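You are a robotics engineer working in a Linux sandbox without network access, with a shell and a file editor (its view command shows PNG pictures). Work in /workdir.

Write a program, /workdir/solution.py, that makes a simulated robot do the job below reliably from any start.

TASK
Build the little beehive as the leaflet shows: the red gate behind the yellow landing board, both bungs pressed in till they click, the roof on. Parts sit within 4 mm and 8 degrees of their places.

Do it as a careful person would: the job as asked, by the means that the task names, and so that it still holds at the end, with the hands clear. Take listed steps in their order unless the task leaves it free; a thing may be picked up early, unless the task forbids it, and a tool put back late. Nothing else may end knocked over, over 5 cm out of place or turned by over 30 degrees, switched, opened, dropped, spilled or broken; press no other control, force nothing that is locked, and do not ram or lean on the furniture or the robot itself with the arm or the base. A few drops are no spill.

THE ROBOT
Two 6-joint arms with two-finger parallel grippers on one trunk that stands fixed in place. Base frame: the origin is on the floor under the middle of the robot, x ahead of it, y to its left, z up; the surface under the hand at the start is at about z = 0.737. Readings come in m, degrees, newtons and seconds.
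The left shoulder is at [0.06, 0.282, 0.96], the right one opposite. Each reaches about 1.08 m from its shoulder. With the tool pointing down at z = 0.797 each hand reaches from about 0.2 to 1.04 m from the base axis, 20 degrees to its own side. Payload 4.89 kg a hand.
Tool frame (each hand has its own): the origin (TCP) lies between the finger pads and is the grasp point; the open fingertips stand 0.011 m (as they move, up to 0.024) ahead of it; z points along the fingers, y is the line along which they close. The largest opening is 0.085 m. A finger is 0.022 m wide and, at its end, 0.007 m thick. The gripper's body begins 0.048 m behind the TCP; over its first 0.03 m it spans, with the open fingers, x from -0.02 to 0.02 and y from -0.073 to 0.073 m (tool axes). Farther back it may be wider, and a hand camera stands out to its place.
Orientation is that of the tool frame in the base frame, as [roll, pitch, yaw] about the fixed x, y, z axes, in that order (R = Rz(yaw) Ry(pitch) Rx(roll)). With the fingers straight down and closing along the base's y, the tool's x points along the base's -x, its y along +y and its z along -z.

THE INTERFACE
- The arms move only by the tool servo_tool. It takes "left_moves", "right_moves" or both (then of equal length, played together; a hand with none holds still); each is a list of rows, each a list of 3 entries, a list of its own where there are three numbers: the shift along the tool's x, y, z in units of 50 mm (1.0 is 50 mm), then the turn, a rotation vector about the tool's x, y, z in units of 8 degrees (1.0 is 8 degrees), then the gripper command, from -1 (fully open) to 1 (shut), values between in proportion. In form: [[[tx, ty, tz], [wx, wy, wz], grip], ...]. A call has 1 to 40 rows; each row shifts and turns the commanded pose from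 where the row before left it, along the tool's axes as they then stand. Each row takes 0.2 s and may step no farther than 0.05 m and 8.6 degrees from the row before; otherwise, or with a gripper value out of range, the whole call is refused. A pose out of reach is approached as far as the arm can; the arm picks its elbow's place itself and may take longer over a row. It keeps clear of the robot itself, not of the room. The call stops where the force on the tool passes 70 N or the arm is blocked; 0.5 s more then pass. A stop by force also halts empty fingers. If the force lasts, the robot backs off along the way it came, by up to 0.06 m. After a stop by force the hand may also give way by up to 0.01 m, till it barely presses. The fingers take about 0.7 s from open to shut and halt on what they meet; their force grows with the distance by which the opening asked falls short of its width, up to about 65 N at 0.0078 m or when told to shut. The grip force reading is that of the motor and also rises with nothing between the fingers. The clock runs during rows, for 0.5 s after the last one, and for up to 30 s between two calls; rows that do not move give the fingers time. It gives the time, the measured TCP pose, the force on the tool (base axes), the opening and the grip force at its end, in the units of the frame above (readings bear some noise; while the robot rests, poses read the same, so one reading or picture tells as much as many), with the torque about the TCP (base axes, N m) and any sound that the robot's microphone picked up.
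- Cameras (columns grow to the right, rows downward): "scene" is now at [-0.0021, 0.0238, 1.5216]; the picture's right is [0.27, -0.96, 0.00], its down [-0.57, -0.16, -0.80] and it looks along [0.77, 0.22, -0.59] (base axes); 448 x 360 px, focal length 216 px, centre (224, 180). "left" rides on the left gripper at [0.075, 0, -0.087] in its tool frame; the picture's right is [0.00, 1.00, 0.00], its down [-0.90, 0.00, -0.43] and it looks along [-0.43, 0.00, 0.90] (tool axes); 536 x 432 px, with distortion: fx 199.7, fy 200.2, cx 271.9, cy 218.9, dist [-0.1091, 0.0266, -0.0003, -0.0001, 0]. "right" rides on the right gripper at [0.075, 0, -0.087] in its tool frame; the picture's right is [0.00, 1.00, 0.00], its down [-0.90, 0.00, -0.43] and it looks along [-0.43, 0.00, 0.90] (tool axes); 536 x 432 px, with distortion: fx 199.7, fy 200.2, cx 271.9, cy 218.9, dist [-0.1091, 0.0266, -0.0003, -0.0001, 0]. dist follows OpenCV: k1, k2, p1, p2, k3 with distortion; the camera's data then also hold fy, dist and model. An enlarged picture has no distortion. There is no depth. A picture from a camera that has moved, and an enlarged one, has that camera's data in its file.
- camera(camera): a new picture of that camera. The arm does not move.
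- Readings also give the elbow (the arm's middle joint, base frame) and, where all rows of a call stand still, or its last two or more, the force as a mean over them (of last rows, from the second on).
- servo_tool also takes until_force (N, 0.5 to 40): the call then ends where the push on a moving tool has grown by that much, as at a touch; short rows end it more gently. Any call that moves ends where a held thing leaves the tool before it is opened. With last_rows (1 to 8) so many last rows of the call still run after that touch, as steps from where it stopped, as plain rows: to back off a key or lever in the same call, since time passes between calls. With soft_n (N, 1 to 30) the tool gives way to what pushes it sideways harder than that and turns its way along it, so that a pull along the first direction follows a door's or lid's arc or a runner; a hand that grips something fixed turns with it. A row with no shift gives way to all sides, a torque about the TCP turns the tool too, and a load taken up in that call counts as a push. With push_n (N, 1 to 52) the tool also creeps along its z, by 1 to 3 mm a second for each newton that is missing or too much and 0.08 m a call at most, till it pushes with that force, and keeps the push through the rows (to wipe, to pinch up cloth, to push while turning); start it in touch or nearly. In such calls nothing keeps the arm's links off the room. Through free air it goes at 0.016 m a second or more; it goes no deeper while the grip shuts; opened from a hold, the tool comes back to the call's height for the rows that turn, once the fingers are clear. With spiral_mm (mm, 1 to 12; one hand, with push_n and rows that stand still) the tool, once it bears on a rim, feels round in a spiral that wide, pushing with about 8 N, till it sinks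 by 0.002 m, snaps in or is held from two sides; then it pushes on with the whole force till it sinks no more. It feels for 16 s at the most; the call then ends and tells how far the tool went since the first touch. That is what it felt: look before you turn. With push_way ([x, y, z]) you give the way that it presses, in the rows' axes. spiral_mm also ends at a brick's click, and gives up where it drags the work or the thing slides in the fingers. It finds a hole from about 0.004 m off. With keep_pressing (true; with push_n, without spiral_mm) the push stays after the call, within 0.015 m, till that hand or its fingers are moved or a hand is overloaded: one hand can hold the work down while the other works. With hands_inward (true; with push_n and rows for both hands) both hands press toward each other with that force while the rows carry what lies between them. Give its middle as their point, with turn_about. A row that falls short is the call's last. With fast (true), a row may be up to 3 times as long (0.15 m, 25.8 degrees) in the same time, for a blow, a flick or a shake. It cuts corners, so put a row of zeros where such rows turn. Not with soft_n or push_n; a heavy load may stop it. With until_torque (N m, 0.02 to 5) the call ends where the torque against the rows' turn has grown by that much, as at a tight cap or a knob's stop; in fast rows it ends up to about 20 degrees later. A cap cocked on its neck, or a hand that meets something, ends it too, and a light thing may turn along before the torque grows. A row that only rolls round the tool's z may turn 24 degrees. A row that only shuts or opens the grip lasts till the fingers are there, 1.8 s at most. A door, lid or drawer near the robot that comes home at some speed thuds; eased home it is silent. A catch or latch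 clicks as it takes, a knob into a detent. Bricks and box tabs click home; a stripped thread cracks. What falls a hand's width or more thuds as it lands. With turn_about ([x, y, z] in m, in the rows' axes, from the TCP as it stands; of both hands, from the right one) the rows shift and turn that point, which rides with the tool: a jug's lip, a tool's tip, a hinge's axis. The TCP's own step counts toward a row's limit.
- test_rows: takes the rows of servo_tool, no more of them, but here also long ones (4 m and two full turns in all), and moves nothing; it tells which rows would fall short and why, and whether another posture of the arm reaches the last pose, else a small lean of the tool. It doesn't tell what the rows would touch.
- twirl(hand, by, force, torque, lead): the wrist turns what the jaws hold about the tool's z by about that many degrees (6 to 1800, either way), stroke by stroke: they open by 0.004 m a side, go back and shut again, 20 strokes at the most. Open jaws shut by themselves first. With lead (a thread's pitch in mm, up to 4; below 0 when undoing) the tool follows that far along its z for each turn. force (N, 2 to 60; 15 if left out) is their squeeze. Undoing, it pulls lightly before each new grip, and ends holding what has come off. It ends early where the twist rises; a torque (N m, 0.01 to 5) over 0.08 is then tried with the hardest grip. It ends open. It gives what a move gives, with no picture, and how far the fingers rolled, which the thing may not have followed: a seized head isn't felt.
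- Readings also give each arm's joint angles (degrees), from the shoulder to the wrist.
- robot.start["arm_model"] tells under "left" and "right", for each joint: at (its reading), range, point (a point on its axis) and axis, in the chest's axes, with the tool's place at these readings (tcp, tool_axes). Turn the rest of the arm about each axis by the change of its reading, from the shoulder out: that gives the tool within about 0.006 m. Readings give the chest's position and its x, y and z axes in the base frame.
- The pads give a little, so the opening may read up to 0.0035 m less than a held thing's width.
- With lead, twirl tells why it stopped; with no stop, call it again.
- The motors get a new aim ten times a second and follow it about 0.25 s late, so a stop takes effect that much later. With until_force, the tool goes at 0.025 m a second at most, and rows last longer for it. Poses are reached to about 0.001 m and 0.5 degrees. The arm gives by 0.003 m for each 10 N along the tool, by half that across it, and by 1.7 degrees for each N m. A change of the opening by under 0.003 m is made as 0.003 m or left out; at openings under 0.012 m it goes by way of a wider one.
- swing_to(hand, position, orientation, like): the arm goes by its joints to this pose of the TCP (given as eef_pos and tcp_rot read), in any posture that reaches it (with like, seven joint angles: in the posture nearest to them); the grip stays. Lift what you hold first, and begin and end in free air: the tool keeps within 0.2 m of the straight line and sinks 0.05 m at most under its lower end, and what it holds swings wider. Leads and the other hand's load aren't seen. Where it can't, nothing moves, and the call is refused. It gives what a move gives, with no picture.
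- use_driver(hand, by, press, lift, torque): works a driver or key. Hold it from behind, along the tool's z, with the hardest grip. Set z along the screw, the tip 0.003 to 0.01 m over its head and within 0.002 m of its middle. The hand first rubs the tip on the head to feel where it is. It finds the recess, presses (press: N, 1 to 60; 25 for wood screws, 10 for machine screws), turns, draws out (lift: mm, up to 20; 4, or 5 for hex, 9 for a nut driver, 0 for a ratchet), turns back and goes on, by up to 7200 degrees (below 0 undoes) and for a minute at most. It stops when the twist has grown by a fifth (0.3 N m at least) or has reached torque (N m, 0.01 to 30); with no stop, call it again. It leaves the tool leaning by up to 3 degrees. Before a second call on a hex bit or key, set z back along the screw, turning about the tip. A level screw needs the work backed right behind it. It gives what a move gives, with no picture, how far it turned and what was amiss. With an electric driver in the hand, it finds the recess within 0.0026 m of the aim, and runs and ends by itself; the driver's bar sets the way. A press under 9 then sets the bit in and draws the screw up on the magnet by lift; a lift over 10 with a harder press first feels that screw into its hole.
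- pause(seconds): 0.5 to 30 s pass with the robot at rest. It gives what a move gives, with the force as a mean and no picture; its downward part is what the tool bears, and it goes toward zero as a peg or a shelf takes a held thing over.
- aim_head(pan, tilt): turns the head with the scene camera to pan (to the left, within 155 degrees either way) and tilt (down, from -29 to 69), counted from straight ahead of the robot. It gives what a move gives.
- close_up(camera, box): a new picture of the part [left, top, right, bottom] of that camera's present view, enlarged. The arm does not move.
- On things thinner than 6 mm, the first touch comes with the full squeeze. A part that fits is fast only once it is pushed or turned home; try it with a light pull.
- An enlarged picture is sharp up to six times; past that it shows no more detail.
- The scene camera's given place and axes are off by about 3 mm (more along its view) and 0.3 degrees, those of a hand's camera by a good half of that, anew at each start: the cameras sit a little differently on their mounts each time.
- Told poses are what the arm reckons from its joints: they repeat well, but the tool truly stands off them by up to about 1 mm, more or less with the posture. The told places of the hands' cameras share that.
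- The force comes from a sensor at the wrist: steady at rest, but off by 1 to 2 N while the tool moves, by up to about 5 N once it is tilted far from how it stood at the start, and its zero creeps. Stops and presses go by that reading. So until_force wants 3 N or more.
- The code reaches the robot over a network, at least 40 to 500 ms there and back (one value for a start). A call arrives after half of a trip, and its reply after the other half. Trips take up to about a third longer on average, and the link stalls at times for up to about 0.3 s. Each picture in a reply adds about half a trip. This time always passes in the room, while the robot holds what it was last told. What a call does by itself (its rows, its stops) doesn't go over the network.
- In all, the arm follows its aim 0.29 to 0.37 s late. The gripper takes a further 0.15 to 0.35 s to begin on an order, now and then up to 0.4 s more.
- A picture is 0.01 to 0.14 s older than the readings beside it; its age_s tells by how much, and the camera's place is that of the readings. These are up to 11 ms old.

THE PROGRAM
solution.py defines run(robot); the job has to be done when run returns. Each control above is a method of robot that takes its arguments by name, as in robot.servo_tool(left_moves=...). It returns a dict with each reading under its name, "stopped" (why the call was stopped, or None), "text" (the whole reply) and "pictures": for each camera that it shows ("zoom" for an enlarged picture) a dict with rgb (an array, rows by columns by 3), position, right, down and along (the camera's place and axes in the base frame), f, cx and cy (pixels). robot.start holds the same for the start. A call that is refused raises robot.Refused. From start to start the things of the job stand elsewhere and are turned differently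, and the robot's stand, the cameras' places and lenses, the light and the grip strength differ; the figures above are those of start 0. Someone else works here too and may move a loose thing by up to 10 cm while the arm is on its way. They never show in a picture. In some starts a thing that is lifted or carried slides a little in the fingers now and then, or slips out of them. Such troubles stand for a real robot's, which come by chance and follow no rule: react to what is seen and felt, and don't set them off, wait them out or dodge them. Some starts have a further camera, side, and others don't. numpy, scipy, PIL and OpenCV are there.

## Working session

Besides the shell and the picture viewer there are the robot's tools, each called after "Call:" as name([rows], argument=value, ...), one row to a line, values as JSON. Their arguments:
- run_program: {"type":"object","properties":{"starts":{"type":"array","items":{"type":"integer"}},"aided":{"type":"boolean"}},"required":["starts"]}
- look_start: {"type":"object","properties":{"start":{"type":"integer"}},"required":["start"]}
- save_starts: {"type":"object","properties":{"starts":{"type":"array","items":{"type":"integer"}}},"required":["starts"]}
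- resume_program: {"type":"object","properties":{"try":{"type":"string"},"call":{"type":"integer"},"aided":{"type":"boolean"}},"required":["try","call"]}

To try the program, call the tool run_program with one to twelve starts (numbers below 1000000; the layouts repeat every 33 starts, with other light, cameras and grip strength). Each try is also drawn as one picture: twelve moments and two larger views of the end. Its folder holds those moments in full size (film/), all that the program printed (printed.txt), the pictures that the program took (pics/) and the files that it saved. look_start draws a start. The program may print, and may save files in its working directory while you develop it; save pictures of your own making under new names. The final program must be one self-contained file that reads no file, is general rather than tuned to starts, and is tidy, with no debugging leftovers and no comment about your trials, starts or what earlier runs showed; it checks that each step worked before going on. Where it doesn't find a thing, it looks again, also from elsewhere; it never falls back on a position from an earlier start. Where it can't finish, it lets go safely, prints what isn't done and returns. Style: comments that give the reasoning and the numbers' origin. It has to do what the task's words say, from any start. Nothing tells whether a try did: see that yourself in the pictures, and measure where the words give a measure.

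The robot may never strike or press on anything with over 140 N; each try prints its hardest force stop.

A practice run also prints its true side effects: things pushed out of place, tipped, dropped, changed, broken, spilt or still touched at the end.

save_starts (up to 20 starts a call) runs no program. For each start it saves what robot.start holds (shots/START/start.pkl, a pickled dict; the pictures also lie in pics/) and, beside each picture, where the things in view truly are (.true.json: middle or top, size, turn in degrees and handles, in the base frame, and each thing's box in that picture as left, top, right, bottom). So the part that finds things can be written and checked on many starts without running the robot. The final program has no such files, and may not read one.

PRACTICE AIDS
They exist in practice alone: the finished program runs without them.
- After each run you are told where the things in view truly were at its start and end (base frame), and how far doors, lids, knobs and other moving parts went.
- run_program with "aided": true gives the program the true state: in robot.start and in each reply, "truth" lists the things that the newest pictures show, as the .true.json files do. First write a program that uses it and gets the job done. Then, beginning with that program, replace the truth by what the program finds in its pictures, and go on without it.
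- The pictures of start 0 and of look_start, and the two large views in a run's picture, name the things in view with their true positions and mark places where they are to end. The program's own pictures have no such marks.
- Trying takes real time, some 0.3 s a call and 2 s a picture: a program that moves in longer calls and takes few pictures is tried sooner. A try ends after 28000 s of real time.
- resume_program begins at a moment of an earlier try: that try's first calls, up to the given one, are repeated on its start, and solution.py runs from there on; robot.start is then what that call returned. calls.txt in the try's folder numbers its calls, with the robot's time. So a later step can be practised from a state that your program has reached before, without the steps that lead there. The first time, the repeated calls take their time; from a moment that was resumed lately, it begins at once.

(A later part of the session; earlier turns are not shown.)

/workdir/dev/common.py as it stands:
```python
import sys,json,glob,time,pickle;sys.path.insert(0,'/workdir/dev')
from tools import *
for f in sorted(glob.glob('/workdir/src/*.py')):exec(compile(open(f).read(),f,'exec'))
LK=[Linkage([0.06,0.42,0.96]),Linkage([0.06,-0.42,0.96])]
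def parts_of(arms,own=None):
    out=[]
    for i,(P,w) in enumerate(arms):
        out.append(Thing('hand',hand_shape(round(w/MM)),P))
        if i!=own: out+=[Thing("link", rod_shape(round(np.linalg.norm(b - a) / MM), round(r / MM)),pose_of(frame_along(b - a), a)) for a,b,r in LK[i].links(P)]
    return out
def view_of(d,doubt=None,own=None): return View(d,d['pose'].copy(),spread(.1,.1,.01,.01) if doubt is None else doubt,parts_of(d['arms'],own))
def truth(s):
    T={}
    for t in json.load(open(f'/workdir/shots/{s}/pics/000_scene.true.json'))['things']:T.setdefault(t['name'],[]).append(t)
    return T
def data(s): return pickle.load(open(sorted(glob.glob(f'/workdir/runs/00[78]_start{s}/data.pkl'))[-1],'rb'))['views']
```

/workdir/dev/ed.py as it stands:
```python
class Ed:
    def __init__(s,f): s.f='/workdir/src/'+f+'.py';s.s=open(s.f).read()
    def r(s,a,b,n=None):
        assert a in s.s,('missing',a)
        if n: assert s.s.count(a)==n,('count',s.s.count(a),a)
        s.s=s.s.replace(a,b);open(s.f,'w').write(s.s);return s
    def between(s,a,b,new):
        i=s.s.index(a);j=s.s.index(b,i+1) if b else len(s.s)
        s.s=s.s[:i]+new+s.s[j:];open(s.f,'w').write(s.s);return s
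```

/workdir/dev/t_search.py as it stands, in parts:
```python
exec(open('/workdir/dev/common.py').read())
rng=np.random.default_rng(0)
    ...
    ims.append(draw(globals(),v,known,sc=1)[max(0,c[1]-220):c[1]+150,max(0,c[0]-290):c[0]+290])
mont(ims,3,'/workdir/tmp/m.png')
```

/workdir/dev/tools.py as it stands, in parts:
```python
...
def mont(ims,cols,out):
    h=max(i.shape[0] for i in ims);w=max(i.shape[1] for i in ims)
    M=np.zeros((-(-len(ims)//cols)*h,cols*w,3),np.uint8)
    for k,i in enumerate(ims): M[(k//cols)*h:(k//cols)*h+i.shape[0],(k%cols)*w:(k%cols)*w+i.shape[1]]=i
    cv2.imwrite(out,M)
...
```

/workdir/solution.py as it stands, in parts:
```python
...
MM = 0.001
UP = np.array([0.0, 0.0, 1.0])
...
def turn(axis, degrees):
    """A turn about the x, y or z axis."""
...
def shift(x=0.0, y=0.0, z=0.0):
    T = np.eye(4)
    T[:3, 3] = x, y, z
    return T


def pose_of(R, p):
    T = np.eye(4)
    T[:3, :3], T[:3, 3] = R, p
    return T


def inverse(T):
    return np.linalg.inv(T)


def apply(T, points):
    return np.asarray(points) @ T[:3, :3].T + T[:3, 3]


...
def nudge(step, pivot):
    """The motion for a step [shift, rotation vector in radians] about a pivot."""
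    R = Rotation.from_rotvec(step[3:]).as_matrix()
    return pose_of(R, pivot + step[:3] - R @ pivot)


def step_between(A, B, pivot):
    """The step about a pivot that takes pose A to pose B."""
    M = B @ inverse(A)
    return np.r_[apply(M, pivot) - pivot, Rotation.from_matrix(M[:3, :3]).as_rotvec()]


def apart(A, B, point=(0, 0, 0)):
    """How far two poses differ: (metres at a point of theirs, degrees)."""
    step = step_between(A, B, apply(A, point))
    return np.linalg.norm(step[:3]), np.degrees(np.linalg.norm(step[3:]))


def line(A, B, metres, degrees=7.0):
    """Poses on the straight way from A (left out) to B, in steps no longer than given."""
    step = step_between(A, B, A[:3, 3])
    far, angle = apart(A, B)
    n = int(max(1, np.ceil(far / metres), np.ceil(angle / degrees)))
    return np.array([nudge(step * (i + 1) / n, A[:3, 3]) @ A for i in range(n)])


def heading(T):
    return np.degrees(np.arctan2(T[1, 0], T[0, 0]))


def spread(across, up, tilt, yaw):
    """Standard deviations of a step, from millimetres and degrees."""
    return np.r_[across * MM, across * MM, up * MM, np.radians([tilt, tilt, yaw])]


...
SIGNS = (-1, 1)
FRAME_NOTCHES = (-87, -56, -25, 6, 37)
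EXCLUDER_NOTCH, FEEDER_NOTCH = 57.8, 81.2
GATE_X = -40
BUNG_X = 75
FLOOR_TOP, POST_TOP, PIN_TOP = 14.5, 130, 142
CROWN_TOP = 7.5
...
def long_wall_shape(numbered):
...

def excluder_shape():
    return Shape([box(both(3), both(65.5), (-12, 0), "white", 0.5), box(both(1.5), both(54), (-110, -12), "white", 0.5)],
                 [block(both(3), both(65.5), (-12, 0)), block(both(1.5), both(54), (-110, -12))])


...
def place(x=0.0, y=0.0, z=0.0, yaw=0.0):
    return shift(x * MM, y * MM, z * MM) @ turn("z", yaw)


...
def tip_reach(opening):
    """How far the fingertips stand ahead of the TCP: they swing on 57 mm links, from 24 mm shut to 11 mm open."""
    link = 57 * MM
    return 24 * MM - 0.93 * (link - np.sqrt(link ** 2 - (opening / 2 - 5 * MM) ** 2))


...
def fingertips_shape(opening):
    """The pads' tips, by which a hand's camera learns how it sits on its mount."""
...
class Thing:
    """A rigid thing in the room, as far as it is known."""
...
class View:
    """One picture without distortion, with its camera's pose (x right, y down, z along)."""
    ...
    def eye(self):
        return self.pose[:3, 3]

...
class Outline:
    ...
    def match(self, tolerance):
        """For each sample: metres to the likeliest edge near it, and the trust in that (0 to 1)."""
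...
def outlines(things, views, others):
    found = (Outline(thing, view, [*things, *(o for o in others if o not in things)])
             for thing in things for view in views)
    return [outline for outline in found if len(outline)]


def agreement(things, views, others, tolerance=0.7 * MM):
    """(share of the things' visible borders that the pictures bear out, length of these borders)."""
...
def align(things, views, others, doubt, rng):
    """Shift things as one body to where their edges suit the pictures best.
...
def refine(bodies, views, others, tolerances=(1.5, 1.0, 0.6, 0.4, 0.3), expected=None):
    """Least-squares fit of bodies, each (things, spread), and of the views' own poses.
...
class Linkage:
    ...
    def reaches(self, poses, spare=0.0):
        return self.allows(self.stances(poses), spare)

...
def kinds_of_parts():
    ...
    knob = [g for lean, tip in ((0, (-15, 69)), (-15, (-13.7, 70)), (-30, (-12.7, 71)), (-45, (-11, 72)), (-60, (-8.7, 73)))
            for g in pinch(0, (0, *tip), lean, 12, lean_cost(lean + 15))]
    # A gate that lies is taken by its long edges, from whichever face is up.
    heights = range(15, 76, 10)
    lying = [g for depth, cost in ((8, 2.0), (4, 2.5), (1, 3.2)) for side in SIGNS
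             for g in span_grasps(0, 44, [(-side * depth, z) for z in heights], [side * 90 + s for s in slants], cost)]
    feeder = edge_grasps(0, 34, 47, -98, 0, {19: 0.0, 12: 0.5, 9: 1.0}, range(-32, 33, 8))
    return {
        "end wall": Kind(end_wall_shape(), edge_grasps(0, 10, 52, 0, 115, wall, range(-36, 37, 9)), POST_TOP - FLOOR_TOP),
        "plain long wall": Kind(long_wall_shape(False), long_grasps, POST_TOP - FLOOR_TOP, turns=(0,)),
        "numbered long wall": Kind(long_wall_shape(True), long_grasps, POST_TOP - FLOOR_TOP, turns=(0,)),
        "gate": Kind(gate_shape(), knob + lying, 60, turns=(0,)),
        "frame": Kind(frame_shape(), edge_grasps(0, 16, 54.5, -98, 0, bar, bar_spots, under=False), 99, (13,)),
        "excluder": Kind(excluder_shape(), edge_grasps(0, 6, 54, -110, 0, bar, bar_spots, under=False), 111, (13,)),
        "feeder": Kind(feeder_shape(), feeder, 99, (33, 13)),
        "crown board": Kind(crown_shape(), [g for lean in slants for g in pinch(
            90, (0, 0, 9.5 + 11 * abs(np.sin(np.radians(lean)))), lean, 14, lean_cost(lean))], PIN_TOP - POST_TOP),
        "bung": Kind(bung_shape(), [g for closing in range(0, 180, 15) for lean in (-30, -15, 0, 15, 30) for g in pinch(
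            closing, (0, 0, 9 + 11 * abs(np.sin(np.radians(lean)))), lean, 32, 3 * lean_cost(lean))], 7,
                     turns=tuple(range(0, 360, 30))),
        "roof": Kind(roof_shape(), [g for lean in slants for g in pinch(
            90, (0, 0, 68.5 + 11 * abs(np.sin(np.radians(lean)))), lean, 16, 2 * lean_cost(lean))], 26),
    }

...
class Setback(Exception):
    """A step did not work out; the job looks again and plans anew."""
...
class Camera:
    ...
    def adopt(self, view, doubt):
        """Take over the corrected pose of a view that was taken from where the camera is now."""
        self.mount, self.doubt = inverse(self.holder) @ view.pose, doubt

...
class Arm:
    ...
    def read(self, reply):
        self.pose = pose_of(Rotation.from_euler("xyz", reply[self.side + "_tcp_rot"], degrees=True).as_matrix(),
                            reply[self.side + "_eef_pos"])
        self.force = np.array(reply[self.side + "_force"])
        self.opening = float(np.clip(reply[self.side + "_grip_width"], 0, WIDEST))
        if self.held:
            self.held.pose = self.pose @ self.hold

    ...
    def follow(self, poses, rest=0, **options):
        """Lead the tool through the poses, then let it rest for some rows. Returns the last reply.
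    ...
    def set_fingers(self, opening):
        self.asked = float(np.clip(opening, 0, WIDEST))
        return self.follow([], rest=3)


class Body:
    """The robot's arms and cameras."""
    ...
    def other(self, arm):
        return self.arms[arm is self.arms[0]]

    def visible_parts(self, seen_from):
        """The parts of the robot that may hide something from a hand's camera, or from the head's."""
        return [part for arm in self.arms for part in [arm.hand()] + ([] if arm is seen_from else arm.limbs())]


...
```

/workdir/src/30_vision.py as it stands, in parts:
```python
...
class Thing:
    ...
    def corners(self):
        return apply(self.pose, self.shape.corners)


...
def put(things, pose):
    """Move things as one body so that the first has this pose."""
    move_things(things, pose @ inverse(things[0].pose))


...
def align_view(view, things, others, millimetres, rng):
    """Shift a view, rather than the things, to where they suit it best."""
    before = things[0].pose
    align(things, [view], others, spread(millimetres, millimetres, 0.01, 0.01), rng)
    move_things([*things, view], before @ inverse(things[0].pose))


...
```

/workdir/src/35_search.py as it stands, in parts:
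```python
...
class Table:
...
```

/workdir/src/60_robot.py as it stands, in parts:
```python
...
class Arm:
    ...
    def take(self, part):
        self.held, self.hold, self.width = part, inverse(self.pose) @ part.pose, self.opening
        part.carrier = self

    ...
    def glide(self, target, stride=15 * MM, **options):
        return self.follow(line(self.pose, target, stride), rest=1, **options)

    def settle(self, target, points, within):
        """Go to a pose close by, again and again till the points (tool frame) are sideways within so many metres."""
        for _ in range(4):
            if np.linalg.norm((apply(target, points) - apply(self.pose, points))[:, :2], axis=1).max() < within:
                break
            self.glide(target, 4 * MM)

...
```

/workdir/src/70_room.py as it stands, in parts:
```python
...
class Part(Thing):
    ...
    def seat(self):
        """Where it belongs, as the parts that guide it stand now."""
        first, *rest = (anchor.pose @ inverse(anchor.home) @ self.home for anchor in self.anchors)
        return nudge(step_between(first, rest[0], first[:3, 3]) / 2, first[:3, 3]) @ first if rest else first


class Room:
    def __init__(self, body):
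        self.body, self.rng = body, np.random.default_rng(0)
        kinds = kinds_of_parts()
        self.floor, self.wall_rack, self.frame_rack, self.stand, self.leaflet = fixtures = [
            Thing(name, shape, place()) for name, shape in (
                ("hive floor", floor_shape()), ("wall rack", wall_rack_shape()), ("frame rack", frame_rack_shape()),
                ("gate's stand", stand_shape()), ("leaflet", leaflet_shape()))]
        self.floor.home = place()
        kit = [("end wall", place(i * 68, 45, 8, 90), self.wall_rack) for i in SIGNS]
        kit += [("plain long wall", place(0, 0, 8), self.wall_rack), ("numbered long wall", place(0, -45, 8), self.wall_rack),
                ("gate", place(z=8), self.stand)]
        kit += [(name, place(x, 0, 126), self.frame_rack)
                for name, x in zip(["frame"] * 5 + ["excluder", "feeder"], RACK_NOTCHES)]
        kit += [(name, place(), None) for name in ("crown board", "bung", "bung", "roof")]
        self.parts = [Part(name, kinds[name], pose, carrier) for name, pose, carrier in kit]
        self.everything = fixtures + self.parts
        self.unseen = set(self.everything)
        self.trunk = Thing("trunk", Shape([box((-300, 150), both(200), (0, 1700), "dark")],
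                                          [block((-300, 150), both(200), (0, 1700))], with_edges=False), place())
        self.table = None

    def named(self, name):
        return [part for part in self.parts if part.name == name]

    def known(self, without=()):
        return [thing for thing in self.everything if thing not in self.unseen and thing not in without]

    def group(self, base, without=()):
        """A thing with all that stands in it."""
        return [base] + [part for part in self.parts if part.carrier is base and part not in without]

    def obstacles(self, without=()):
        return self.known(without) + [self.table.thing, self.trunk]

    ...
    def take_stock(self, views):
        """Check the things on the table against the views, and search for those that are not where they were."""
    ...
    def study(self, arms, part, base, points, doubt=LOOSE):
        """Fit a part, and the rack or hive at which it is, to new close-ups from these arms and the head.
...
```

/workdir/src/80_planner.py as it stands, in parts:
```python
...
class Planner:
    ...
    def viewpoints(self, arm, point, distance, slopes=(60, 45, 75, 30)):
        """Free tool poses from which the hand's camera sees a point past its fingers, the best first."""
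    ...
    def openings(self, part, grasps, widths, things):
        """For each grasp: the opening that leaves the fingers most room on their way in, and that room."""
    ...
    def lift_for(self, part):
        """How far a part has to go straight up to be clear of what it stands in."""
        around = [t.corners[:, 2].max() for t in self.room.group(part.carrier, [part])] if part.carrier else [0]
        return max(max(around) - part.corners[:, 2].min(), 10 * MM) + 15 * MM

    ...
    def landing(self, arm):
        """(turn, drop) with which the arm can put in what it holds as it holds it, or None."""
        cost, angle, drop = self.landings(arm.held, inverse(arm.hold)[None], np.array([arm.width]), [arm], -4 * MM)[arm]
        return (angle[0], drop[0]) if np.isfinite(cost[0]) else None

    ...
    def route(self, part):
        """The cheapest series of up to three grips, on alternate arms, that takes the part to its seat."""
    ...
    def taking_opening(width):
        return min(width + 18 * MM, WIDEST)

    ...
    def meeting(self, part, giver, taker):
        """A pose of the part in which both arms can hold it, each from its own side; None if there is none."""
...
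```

```bash
cd /workdir && python3 - <<'E'
import sys;sys.path.insert(0,'/workdir/dev')
from ed import Ed
Ed('30_vision').r("+ [rig[0].told for rig in rigs]","\n    priors += [rig[0].pose if fixed_views else rig[0].told for rig in rigs]").r("for things, _ in bodies]) \n","for things, _ in bodies])\n")
e=Ed('70_room')
e.r("refine([(things, doubt * max(width, 1))], views, known, (2.0, 1.4, 1.0, 0.6))","refine([(things, wide)], views, known, (2.0, 1.4, 1.0, 0.6), fixed_views=things is not bodies[-1][0])")
e.r('''                if width:
                    align(things, views, known, doubt * np.where(doubt < STANDING * 1.01, 1, width), self.rng)
''','''                wide = doubt * max(width, 1)
                if width:
                    align(things, views, known, wide, self.rng)
''')
e.between('    def set_height','    def study','''    def measure_height(self, base, view):
        """Fit a thing, found by the head at a guessed height, to a hand's view. Returns whether it was seen."""
        things, start, results = self.group(base), base.pose, []
        ray = base.middle - self.body.head.pose[:3, 3]
        for rise in np.linspace(-15, 15, 5) * MM:
            put(things, shift(*ray / ray[2] * rise) @ start)
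            align(things, [view], self.known(), spread(5, 3, 0.02, 0.7), self.rng)
            refine([(things, spread(3, 3, 0.2, 1))], [view], self.known(), fixed_views=True)
            results.append((agreement(things, [view], self.known())[0], base.pose))
        share, pose = max(results, key=lambda result: result[0])
        note('height', base.name, [round(float(r[0]), 2) for r in results], pose[:3, 3] * 1000)  #D
        put(things, pose if share > SEEN else start)
        return share > SEEN

    def calibrate_head(self, bases, hand_views, head_views):
        """Find the table's height and the head camera's true pose from things that hands and head have both seen."""
        self.table.height = np.median([base.pose[2, 3] for base in bases])
        shifts = []
        for base, view in zip(bases, head_views):
            put(self.group(base), shift(*base.pose[:2, 3], self.table.height) @ turn("z", heading(base.pose)))
            align_view(view, self.group(base), self.known(), 6, self.rng)
            shifts.append(view.eye - view.told[:3, 3])
        for view in head_views:
            view.pose, view.doubt = shift(*np.median(shifts, axis=0)) @ view.told, head_views[0].doubt
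        refine([(self.group(base), STANDING) for base in bases], hand_views + head_views, self.known(),
               (3.0, 2.5, 2.0, 1.5, 1.0, 0.7, 0.5, 0.4))
        note('head', np.array(shifts).ravel() * 1000, six(step_between(head_views[0].told, head_views[0].pose, head_views[0].eye)), self.table.height, [[round(float(agreement(self.group(b), [v], self.known())[0]), 2) for v in vs] for b, *vs in zip(bases, hand_views, head_views)])  #D
        self.body.head.adopt(head_views[0], spread(1, 1, 0.03, 0.03))

''')
Ed('60_robot').r('''    def take(self, part):
        self.held, self.hold, self.width = part, inverse(self.pose) @ part.pose, self.opening
        part.carrier = self
''','''    def take(self, part, grasp):
        self.held, self.hold, self.width = part, inverse(grasp), self.opening
        part.carrier, part.pose = self, self.pose @ self.hold

    def calibrate_camera(self, rng):
        """The camera sits up to 3 mm off its told place; the fingertips in its picture show by how much."""
        tips = Thing("fingertips", fingertips_shape(self.opening), self.pose)
        view = self.camera.look(tips.corners)
        view.robot_parts = []
        align_view(view, [tips], [], 1.7, rng)
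        refine([([tips], spread(0.05, 0.05, 0.01, 0.01))], [view], [], (0.6, 0.4, 0.3, 0.2))
        note('tips', self.side, agreement([tips], [view], []), (inverse(self.pose) @ view.pose)[:3, 3] * 1000); snap('tips', [view], [tips])  #D
        if agreement([tips], [view], [])[0] > 0.4:
            self.camera.adopt(view, spread(1, 1, 0.2, 0.2))
''')
E
cat > src/90_job.py <<'E'


# ----------------------------------------------------------------------------
# The job
# ----------------------------------------------------------------------------

HANGING = FLOOR_TOP + 114  # a 12 mm bar in a notch whose bottom is 102 mm up the wall
ROOF_SEAT = 120

# The leaflet's steps: (part, its pose in the hive, the parts that guide it there)
STEPS = ([("end wall", place(i * 114, 0, FLOOR_TOP), ["hive floor"]) for i in SIGNS]
         + [("plain long wall", place(0, 61, FLOOR_TOP), ["hive floor"]),
            ("numbered long wall", place(0, -61, FLOOR_TOP), ["hive floor"]),
            ("gate", place(GATE_X, -68.5, FLOOR_TOP), ["numbered long wall"])]
         + [(name, place(x, 0, HANGING), ["plain long wall", "numbered long wall"])
            for name, x in zip(["frame"] * 5 + ["excluder", "feeder"], [*FRAME_NOTCHES, EXCLUDER_NOTCH, FEEDER_NOTCH])]
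         + [("crown board", place(z=POST_TOP), ["hive floor"])]
         + [("bung", place(i * BUNG_X, 0, POST_TOP + CROWN_TOP - 7), ["crown board"]) for i in SIGNS]
         + [("roof", place(z=ROOF_SEAT), ["hive floor"])])


class Job:
    def __init__(self, robot):
        self.body = Body(robot)
        self.room = Room(self.body)
        self.planner = Planner(self.body, self.room)
        self.done = 0  # steps of the leaflet

    def build(self):
        self.survey()
        for step in STEPS:
            self.put_in(*step)
            self.done += 1

    # --- moving about ---

    def travel(self, arm, target):
        poses = self.planner.way(arm, target)
        if poses is None:
            raise Setback(f"the {arm.side} arm has no free way")
        stopped = arm.follow(poses, rest=1)
        if stopped or apart(arm.pose, target)[0] > 8 * MM:
            raise Setback(f"the {arm.side} arm fell short ({stopped})")

    def park(self, arm):
        if apart(arm.pose, arm.parking)[0] > 20 * MM:
            self.travel(arm, arm.parking)

    def watch(self, arm, point, distance, **options):
        """Bring a hand's camera to where it sees a point. Returns whether there is such a place."""
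        for pose in self.planner.viewpoints(arm, point, distance, **options)[:3]:
            if self.planner.way(arm, pose) is not None:
                self.travel(arm, pose)
                return True
        return False

    # --- finding the things ---

    def survey(self):
        room = self.room
        for arm in self.body.arms:
            arm.asked = 60 * MM  # at this opening the camera sees the pads best
            arm.follow(line(arm.pose, arm.parking, 40 * MM), rest=3)
            arm.calibrate_camera(room.rng)
        overview = room.overview()
        room.table = Table(overview, 0.74)  # the height told for the top, good to a centimetre or so
        room.take_stock([overview])
        left, right = self.body.arms
        marks = [(left, room.named("crown board")[0]), (left, room.floor), (right, room.wall_rack)]
        sightings = []
        for arm, base, far in [(arm, base, self.body.head.look(base.corners)) for arm, base in marks if base in room.known()]:
            self.park(self.body.other(arm))
            if self.watch(arm, base.middle, 0.3):
                near = arm.camera.look(base.corners)
                if room.measure_height(base, near):
                    sightings.append((base, near, far))
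        if not sightings:
            raise Setback("the kit was not found")
        room.calibrate_head(*map(list, zip(*sightings)))
        room.unseen = set(room.everything)
        for arm in self.body.arms:
            self.park(arm)
        overview = room.overview()
        room.table = Table(overview, room.table.height)
        room.take_stock([overview])

    # --- one part ---

    def put_in(self, name, home, guides):
        room = self.room
        part = next(part for part in room.named(name) if part.carrier is not room.floor)
        part.home, part.anchors = home, [thing for thing in room.everything if thing.name in guides]
        note('=====', self.done, name)  #D
        while part.carrier not in self.body.arms or self.planner.landing(part.carrier) is None:
            grips = self.planner.route(part)
            if grips is None:
                raise Setback(f"no arm can bring the {name} to its place")
            if part.carrier in self.body.arms:
                self.hand_over(part, *grips[:2])
            else:
                self.pick(part, grips[0])
        arm = part.carrier
        self.lower(arm)
        self.let_go(arm)
        if name == "bung":
            self.press(arm, part)

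    def pick(self, part, grip):
        arm, room = grip.arm, self.room

        def opening():
            found = self.planner.openings(part, grip.grasp[None], np.array([grip.width]), room.obstacles([part]))
            if found[1][0] < 0.5 * MM or not arm.linkage.reaches(part.pose @ grip.grasp, -4 * MM):
                raise Setback(f"the {part.name} cannot be taken as planned")
            return found[0][0]

        self.park(self.body.other(arm))
        arm.asked = opening()
        self.travel(arm, part.pose @ grip.grasp @ shift(z=-STAND_OFF))
        room.study([arm], part, part.carrier, part.corners, LOOSE if part.carrier or part.fallen else STANDING)
        if abs(opening() - arm.asked) > 2.9 * MM:
            arm.set_fingers(opening())
        lift = self.planner.lift_for(part)
        self.close_on(part, grip)
        arm.take(part, grip.grasp)
        if arm.glide(shift(z=lift) @ arm.pose, until_force=12):
            raise Setback(f"the {part.name} caught on something")

    def close_on(self, part, grip):
        """From the stand-off, put the fingers round the part and shut them."""
        arm, target = grip.arm, part.pose @ grip.grasp
        start, opening = target @ shift(z=-STAND_OFF), arm.asked
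        near = target @ shift(z=-32 * MM)  # no grasp is as deep as this
        arm.glide(near, until_force=6)
        arm.settle(near, [(0, 0, 20 * MM)], 0.6 * MM)
        arm.glide(target, until_force=5)
        if apart(arm.pose, target)[0] < 3 * MM:
            arm.set_fingers(0)
            if -3.5 * MM < arm.opening - grip.width < 2 * MM:
                return
            arm.set_fingers(opening)
        arm.glide(start)
        raise Setback(f"the fingers missed the {part.name}")

    def hand_over(self, part, giving, taking):
        giver, taker = giving.arm, taking.arm
        self.travel(giver, self.planner.meeting(part, giving, taking) @ giving.grasp)
        taker.asked = self.planner.taking_opening(taking.width)
        self.travel(taker, part.pose @ taking.grasp @ shift(z=-STAND_OFF))
        self.room.study([taker, giver], part, None, part.corners)
        self.close_on(part, taking)
        giver.held = None
        taker.take(part, taking.grasp)
        giver.set_fingers(self.planner.taking_opening(giving.width))
        giver.glide(giver.pose @ shift(z=-STAND_OFF))
        self.park(giver)

    def lower(self, arm):
        """Bring the held part over its seat, line it up by eye, and let it down its guides."""
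        part, kind = arm.held, arm.held.kind
        angle, drop = self.planner.landing(arm)

        def tool(height):
            return shift(z=height) @ part.seat() @ turn("z", angle) @ inverse(arm.hold)

        def look():
            self.room.study([arm], part, self.room.floor, np.vstack([part.corners, part.surroundings()]))

        self.travel(arm, tool(kind.travel + HOVER))
        look()
        arm.follow([*line(arm.pose, tool(kind.travel + 18 * MM), 10 * MM), tool(kind.travel + 5 * MM)], rest=1, until_force=5)
        for attempt in range(4):
            look()
            feet = apply(arm.hold, kind.shape.corners[kind.shape.corners[:, 2] < kind.shape.low[2] + MM])
            arm.settle(tool(kind.travel + 4 * MM), feet, 0.25 * MM)
            note('off at entry', six(step_between(shift(z=kind.travel + 4 * MM), inverse(part.seat() @ turn("z", angle)) @ part.pose, UP * (kind.shape.low[2] + kind.travel + 4 * MM))))  #D
            heights = [kind.travel + 4 * MM]
            while heights[-1] > drop:  # 7 mm a second where it may meet an edge: the stop then comes within 8 N
                careful = any(-3 * MM < heights[-1] - narrow < 7 * MM for narrow in (*kind.narrows, 0))
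                heights.append(max(drop, heights[-1] - (1.4 if careful else 5) * MM))
            arm.follow([tool(height) for height in heights[1:]], until_force=5)
            height = arm.pose[2, 3] - tool(0)[2, 3]
            note('lowered to', round(height / MM, 1), 'drop', drop / MM)  #D
            if height < drop + 2.5 * MM:
                part.pose = part.pose @ turn("z", -angle)
                return
            arm.glide(shift(z=kind.travel + 5 * MM - height) @ arm.pose, 8 * MM)
        raise Setback(f"the {part.name} does not go in")

    def let_go(self, arm):
        part, arm.held = arm.held, None
        part.carrier, part.fallen, part.pose = self.room.floor, False, part.seat()
        arm.set_fingers(arm.width + LET_GO)
        arm.glide(shift(z=45 * MM) @ arm.pose, 8 * MM)
        self.room.study([arm], part, self.room.floor, part.corners)
        note('seated', six(step_between(part.home, inverse(self.room.floor.pose) @ part.pose, apply(part.home, part.shape.middle))))  #D

    def press(self, arm, part):
        arm.set_fingers(0)
        top = apply(part.pose, (0, 0, part.shape.high[2]))
        target = pose_of(arm.pose[:3, :3], top) @ shift(z=-tip_reach(0))
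        arm.glide(shift(z=5 * MM) @ target)
        arm.glide(shift(z=-5 * MM) @ target, 1.5 * MM, until_force=4)
        for force in (15, 30, 50):
            arm.follow([], rest=8, push_n=force, push_way=(-UP @ arm.told[:3, :3]).tolist())
        arm.glide(shift(z=45 * MM) @ target)
        self.room.study([arm], part, self.room.floor, part.corners)
        note('pressed', six(step_between(part.home, inverse(self.room.floor.pose) @ part.pose, apply(part.home, part.shape.middle))))  #D


def run(robot):
    job = Job(robot)
    try:
        job.build()
    except Setback as why:
        print("stopped:", why)
E
python3 - <<'E'
import sys;sys.path.insert(0,'/workdir/dev')
from ed import Ed
Ed('70_room').r('''        return nudge(step_between(first, rest[0], first[:3, 3]) / 2, first[:3, 3]) @ first if rest else first
''','''        return nudge(step_between(first, rest[0], first[:3, 3]) / 2, first[:3, 3]) @ first if rest else first

    def surroundings(self):
        """Points around the mouth of its guides."""
        low, high = self.shape.low - 25 * MM, self.shape.high + 25 * MM
        return apply(self.seat(), [(x, y, self.shape.low[2] + self.kind.travel)
                                   for x in (low[0], high[0]) for y in (low[1], high[1])])
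''')
E
cat > dev/debug.py <<'E'
import time as _time, pickle as _pickle
np.set_printoptions(precision=2,suppress=True,linewidth=200)
_LOG=[None,0,0,_time.process_time(),0.0]
def note(*a):
    if _LOG[0] is None:_LOG[0]=open('log.txt','w')
    print(f'[{_LOG[4]:.0f}|{_time.process_time()-_LOG[3]:.0f}]',*a,file=_LOG[0]);_LOG[0].flush()
def six(s): return '('+' '.join(f'{v*1000:.1f}' for v in s[:3])+' | '+' '.join(f'{v:.2f}' for v in np.degrees(s[3:]))+')'
def describe(G): return 'tcp '+' '.join(f'{v*1000:.0f}' for v in G[:3,3])+' z '+' '.join(f'{v:.1f}' for v in G[:3,2])+' x '+' '.join(f'{v:.0f}' for v in G[:3,0])
def moved(arm,poses,n,options,r):
    _LOG[4]=r['t']
    extra=[l for l in r['text'].split('\n') if l and not l.startswith(('t:','left_','right_','chest','head','stops so'))]
    err=six(step_between(poses[-1],arm.pose,arm.pose[:3,3])) if len(poses) else ''
    note('  mv',arm.side[0],n,{k:v for k,v in options.items() if k!='push_way'} or '',(arm.pose[:3,3]*1000).round(1),err,'F',arm.force,'w',round(arm.opening*1000,1),r['stopped'] or '',' / '.join(extra)[:300])
def _draw(view,things):
    im=np.ascontiguousarray(view.rgb[:,:,::-1].astype(np.uint8))
    for o in outlines(things,[view],()):
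        m,tr=o.match(0.0007)
        for p,n,b,t in zip(o.pixels,o.normals,o.border,tr):
            if b:
                d=np.array([n[1],-n[0]])*1.5
                cv2.line(im,tuple(((p-d)*16).astype(int).tolist()),tuple(((p+d)*16).astype(int).tolist()),(0,255,0) if t>0.25 else (255,0,255),1,cv2.LINE_AA,4)
    return im
def snap(name,views,things):
    _LOG[1]+=1
    D=dict(views=[dict(rgb=cv2.imencode('.png',v.rgb.astype(np.uint8))[1],f=v.f,cx=v.centre[0]+.5,cy=v.centre[1]+.5,pose=v.pose,told=v.told,doubt=v.doubt,arms=getattr(v,'arms',None),own=getattr(v,'own',None)) for v in views],
      things=[(t.name,t.pose,getattr(t.carrier,'name',getattr(t.carrier,'side',None)),getattr(t,'before',None)) for t in things])
    _pickle.dump(D,open(f's{_LOG[1]:03d}.pkl','wb'))
    note('snap',_LOG[1],name)
    return _LOG[1]
def studied(room,arms,part,base,views,shares,cov):
    P=part.pose;foot=apply(P,(0,0,part.shape.low[2]))
    J=np.zeros((6,len(cov)))
    def jac(piv):
        A=np.eye(6);r=foot-piv;A[:3,3:]=-np.array([[0,-r[2],r[1]],[r[2],0,-r[0]],[-r[1],r[0],0]]);return A
    J[:,:6]=jac(part.middle)
    if base:J[:,6:12]=-jac(base.middle)
    R=np.kron(np.eye(2),P[:3,:3].T);sd=np.sqrt(np.diag(R@J@cov@J.T@R.T))
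    o=[]
    for a,v in zip(arms,views):
        if a.held is part:o+=['dhold',six(step_between(a.hold,inverse(v.pose@inverse(a.camera.mount))@P,np.zeros(3)))]
    if not o:o=['dpart',six(step_between(part.before,P,part.middle))]
    if base:o+=['dbase',six(step_between(base.before,base.pose,base.middle))]
    snap(' '.join(['study',part.name,str(np.array(shares)),'sd',six(sd),*o,'view',six(step_between(views[0].told,views[0].pose,views[0].eye))]),views,room.known())
E
python3 - <<'E'
import sys;sys.path.insert(0,'/workdir/dev')
from ed import Ed
Ed('70_room').r('''        known = self.known()
        bodies = [([part]''','''        known = self.known()
        for t in known: t.before = t.pose  #D
        bodies = [([part]''')
Ed('60_robot').r('''        return View(dict(first, rgb=whole), self.pose, self.doubt.copy(), self.body.visible_parts(self.arm))
''','''        view = View(dict(first, rgb=whole), self.pose, self.doubt.copy(), self.body.visible_parts(self.arm))
        view.arms, view.own = [(a.pose, a.opening) for a in self.body.arms], self.body.arms.index(self.arm) if self.arm else None  #D
        return view
''')
E
cat > dev/build.py <<'E'
import sys,glob
# build.py [final] [extra files...] : src/*.py (+ debug helpers) -> solution.py
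s=''.join(open(f).read() for f in sorted(glob.glob('/workdir/src/*.py')))
if sys.argv[1:2]==['final']: s=''.join(l for l in s.splitlines(True) if not l.rstrip().endswith('#D'))
else:
    for f in ['/workdir/dev/debug.py']+sys.argv[1:]: s+='\n\n'+open(f).read()
open('/workdir/solution.py','w').write(s)
compile(s,'solution.py','exec')
print(len(s.splitlines()),'lines')
E
cat >> dev/common.py <<'E'
exec(open('/workdir/dev/debug.py').read());_LOG[0]=sys.stdout
def snap(*a):pass
@functools.lru_cache(None)
def shape_named(n):
    return {'hive floor':floor_shape,'wall rack':wall_rack_shape,'frame rack':frame_rack_shape,"gate's stand":stand_shape,'leaflet':leaflet_shape,'end wall':end_wall_shape,'plain long wall':lambda:long_wall_shape(False),'numbered long wall':lambda:long_wall_shape(True),'gate':gate_shape,'frame':frame_shape,'excluder':excluder_shape,'feeder':feeder_shape,'crown board':crown_shape,'bung':bung_shape,'roof':roof_shape,'fingertips':lambda:fingertips_shape(0.06)}[n]()
def load(run,n):
    D=pickle.load(open(glob.glob(f'/workdir/runs/{run}')[0]+f'/s{int(n):03d}.pkl','rb'));V=[]
    for d in D['views']:
        v=View(dict(d,rgb=cv2.imdecode(d['rgb'],1)),d['pose'],d['doubt'],parts_of(d['arms'],d['own']));v.told=d['told'];v.arms=d['arms'];v.own=d['own'];V.append(v)
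    T=[]
    for n,P,c,b in D['things']:
        t=Thing(n,shape_named(n),P);t.cname=c;t.before=b;T.append(t)
    return V,T
E
cat > dev/show.py <<'E'
exec(open('/workdir/dev/common.py').read())
# show.py run cols n n n
ims=[]
for n in sys.argv[3:]:
    V,T=load(sys.argv[1],n.rstrip('r'))
    for v in V:
        im=_draw(v,[] if n.endswith('r') else T);cv2.putText(im,n,(3,14),0,0.5,(0,255,255));ims.append(im)
mont(ims,int(sys.argv[2]),'/workdir/tmp/m.png')
E
python3 dev/build.py
```

```text
2056 lines
```

Call:
run_program(starts=[16])

```text
start 16: the program ran to its end; ended at 280 s after 158 calls; force stops 0; side effects: hive gate is still touched; picture: runs/009_start16/film.png
truly, at the start (base frame, m): hive floor middle [0.71, 0.097, 0.804], turned -89.0 degrees; end wall middle [0.634, -0.132, 0.798], turned -97.0 degrees; end wall middle [0.618, -0.268, 0.798], turned -97.0 degrees; plain long wall middle [0.581, -0.195, 0.798], turned -97.0 degrees; numbered long wall middle [0.532, -0.189, 0.798], turned -97.0 degrees; entrance gate middle [0.559, 0.061, 0.786], turned -86.0 degrees; wax frame middle [0.888, 0.044, 0.81], turned -85.0 degrees; wax frame middle [0.891, 0.01, 0.81], turned -85.0 degrees; wax frame middle [0.894, -0.023, 0.81], turned -85.0 degrees; wax frame middle [0.897, -0.057, 0.81], turned -85.0 degrees; wax frame middle [0.9, -0.091, 0.81], turned -85.0 degrees; queen excluder middle [0.902, -0.123, 0.804], turned -85.0 degrees; syrup feeder middle [0.906, -0.163, 0.81], turned -85.0 degrees; crown board middle [0.6, 0.442, 0.745], turned -89.0 degrees; hive roof middle [0.789, 0.466, 0.774], turned -87.0 degrees; cork bung middle [0.624, 0.274, 0.743], turned -68.0 degrees
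truly, at the end (base frame, m): hive floor middle [0.708, 0.098, 0.804], turned -89.0 degrees; end wall middle [0.72, 0.212, 0.808], turned -179.0 degrees; end wall middle [0.725, -0.015, 0.808], turned -178.0 degrees; plain long wall middle [0.784, 0.101, 0.808], turned -89.0 degrees; numbered long wall middle [0.657, 0.098, 0.808], turned -89.0 degrees; entrance gate middle [0.643, 0.137, 0.86], turned -89.0 degrees; wax frame middle [0.888, 0.044, 0.81], turned -85.0 degrees; wax frame middle [0.891, 0.01, 0.81], turned -85.0 degrees; wax frame middle [0.894, -0.023, 0.81], turned -85.0 degrees; wax frame middle [0.897, -0.057, 0.81], turned -85.0 degrees; wax frame middle [0.9, -0.091, 0.81], turned -85.0 degrees; queen excluder middle [0.902, -0.123, 0.804], turned -85.0 degrees; syrup feeder middle [0.906, -0.163, 0.81], turned -85.0 degrees; crown board middle [0.6, 0.442, 0.745], turned -89.0 degrees; hive roof middle [0.789, 0.466, 0.774], turned -87.0 degrees; cork bung middle [0.624, 0.274, 0.743], turned -68.0 degrees
stopped: the gate does not go in
```

```bash
cd /workdir; d=$(ls -d runs/* | tail -1); wc -l $d/log.txt; grep -v "  mv" $d/log.txt | cut -c1-260 | head -70
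```

```text
222 runs/009_start16/log.txt
[4|0] tips left (np.float64(0.8124700210627699), np.float64(0.25837047393876456)) [ 74.3    0.04 -85.6 ]
[4|0] snap 1 tips
[7|0] tips right (np.float64(0.8097235882976563), np.float64(0.25837047393876456)) [ 74.97   1.21 -89.22]
[7|0] snap 2 tips
[7|2] search wall rack False [0.76, 0.76, 0.36, 0.19]
[7|3] search frame rack False [0.62, 0.63, 0.63, 0.34]
[7|4] search roof False [0.91, 0.91, 0.85, 0.91]
[7|5] search hive floor False [0.81, 0.8, 0.71, 0.8]
[7|5] search crown board False [0.61, 0.6, 0.6, 0.6]
[7|6] search leaflet False [0.51, 0.55, 0.47, 0.58]
[7|6] search gate's stand False [0.73, 0.66, 0.65, 0.64]
[7|6] search bung False [0.92, 0.9, 0.92, 0.83]
[7|7] search bung False [0.84, 0.84, 0.84, 0.84]
[7|7] snap 3 stock
[18|7] height crown board [0.99, 0.99, 0.99, 0.99, 0.4] [598.29 442.32 733.47]
[21|7] height hive floor [0.93, 0.94, 0.94, 0.93, 0.49] [723.41  97.74 736.28]
[28|8] height wall rack [0.92, 0.92, 0.92, 0.41, 0.4] [ 579.74 -195.29  733.25]
[28|9] head [ 1.38 -0.75  2.83  0.11 -0.32  0.4  -0.22 -0.94  2.52] (-2.3 -0.6 -0.4 | 0.10 -0.20 -0.13) 0.7334699716345562 [[0.99, 0.87], [0.94, 0.9], [0.93, 0.94]]
[33|10] search wall rack False [0.81, 0.81, 0.18, 0.81]
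[33|12] search frame rack False [0.71, 0.67, 0.71, 0.71]
[33|12] search roof False [0.91, 0.92, 0.92, 0.91]
[33|13] search hive floor False [0.85, 0.74, 0.85, 0.85]
[33|14] search crown board False [0.69, 0.69, 0.69, 0.69]
[33|14] search leaflet False [0.8, 0.8, 0.8, 0.8]
[33|15] search gate's stand False [0.78, 0.65, 0.68, 0.73]
[33|15] search bung False [0.83, 0.83, 0.83, 0.83]
[33|15] search bung False [0.77, 0.75, 0.8, 0.74]
[33|15] snap 4 stock
[33|15] ===== 0 end wall
[33|15] route end wall 0.03 [('left', 'tcp 0 -9 113 z 0.0 -0.0 -1.0 x 0 -1 0')]
[46|16] lock wall rack [0.92]
[46|16] lock end wall [0.89, 0.88]
[46|16] snap 5 study end wall [0.89 0.92] sd (0.2 0.2 0.1 | 0.12 0.11 0.09) dpart (1.3 -0.2 -0.2 | -0.02 -0.00 -0.08) dbase (1.3 -0.2 -0.0 | -0.00 -0.01 0.01) view (-0.2 -0.0 -1.0 | 0.16 -0.06 0.04)
[64|16] lock hive floor [0.89, 0.88]
[64|16] lock end wall [0.87, 0.86]
[64|16] snap 6 study end wall [0.86 0.89] sd (0.1 0.2 0.3 | 0.13 0.07 0.08) dhold (0.5 0.1 0.2 | 0.04 -0.66 -0.03) dbase (-0.9 0.1 0.4 | 0.01 0.03 -0.14) view (0.6 0.2 -2.2 | 0.01 -0.02 0.09)
[67|16] lock hive floor [0.89, 0.88]
[67|16] lock end wall [0.9, 0.89]
[67|16] snap 7 study end wall [0.87 0.88] sd (0.1 0.2 0.4 | 0.13 0.08 0.08) dhold (-0.0 0.0 0.4 | -0.07 0.05 0.03) dbase (-0.3 -0.3 0.4 | 0.02 0.02 0.01) view (0.4 0.3 -1.7 | -0.00 0.02 0.11)
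[72|16] off at entry (0.3 -0.2 -0.1 | -0.06 -0.10 0.04)
[79|16] lowered to 1.2 drop 1.0
[84|16] lock hive floor [0.85, 0.84]
[84|16] lock end wall [0.93]
[84|17] snap 8 study end wall [0.93 0.85] sd (0.2 0.6 0.3 | 0.25 0.13 0.11) dpart (0.3 -0.5 1.5 | -0.08 -1.12 0.03) dbase (0.1 -0.1 0.3 | -0.01 0.02 0.04) view (0.4 0.4 -1.6 | -0.07 0.03 0.05)
[84|17] seated (0.4 0.3 1.2 | 1.14 -0.09 -0.01)
[84|17] ===== 1 end wall
[84|17] route end wall 0.03 [('right', 'tcp 0 -9 113 z 0.0 -0.0 -1.0 x 0 -1 0')]
[92|17] lock wall rack [0.93]
[92|17] lock end wall [0.94]
[92|17] snap 9 study end wall [0.94 0.93] sd (0.2 0.2 0.1 | 0.11 0.10 0.08) dpart (0.4 -0.2 -0.3 | -0.13 -0.06 -0.05) dbase (0.3 0.0 -0.1 | -0.03 -0.01 0.02) view (-0.3 -0.1 -0.4 | 0.06 -0.11 -0.03)
[109|17] lock hive floor [0.91]
[109|17] lock end wall [0.9]
[109|17] snap 10 study end wall [0.91 0.91] sd (0.1 0.2 0.4 | 0.13 0.07 0.08) dhold (-0.2 0.0 1.2 | 0.07 0.04 -0.02) dbase (-0.6 -0.1 0.3 | -0.02 0.00 0.00) view (-0.2 0.1 -1.1 | -0.01 -0.04 -0.03)
[112|17] lock hive floor [0.88, 0.87]
[112|17] lock end wall [0.87, 0.86]
[112|17] snap 11 study end wall [0.87 0.88] sd (0.1 0.2 0.4 | 0.13 0.07 0.11) dhold (0.1 -0.0 -0.2 | -0.04 -0.03 -0.04) dbase (0.3 -0.1 0.2 | -0.03 0.01 -0.05) view (-0.3 0.3 -0.9 | -0.06 -0.05 -0.16)
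[118|17] off at entry (-0.1 0.7 0.6 | 0.23 0.14 0.03)
[125|17] lowered to 0.8 drop 1.0
[129|18] lock hive floor [0.88, 0.87]
[129|18] lock end wall [0.95]
[129|18] snap 12 study end wall [0.95 0.88] sd (0.4 0.8 0.5 | 0.30 0.21 0.11) dpart (-0.3 0.2 0.3 | -0.05 -0.16 -0.04) dbase (-0.3 0.1 0.2 | 0.00 -0.00 0.08) view (-0.1 0.1 -1.1 | 0.04 0.01 -0.19)
[129|18] seated (-0.0 -0.1 0.0 | 0.16 -0.05 -0.12)
[129|18] ===== 2 plain long wall
[129|18] route plain long wall 0.26 [('left', 'tcp -47 0 114 z 0.3 -0.0 -1.0 x -1 0 -0')]
[139|18] lock wall rack [0.86, 0.85]
[139|18] lock plain long wall [0.9, 0.89]
[139|18] snap 13 study plain long wall [0.9  0.85] sd (0.1 0.2 0.1 | 0.10 0.05 0.04) dpart (-0.2 0.1 0.2 | 0.09 -0.06 -0.01) dbase (-0.2 -0.2 -0.0 | -0.01 -0.01 -0.04) view (-0.2 0.0 -1.0 | -0.17 0.02 0.07)
[156|19] lock hive floor [0.84, 0.83]
[156|19] lock plain long wall [0.87, 0.87]
[156|19] snap 14 study plain long wall [0.87 0.84] sd (0.1 0.2 0.1 | 0.08 0.05 0.05) dhold (0.8 -0.1 0.4 | -0.39 -0.37 -0.05) dbase (0.4 0.2 0.3 | 0.02 0.01 -0.03) view (-0.5 -0.1 -1.3 | -0.11 0.01 0.08)
```

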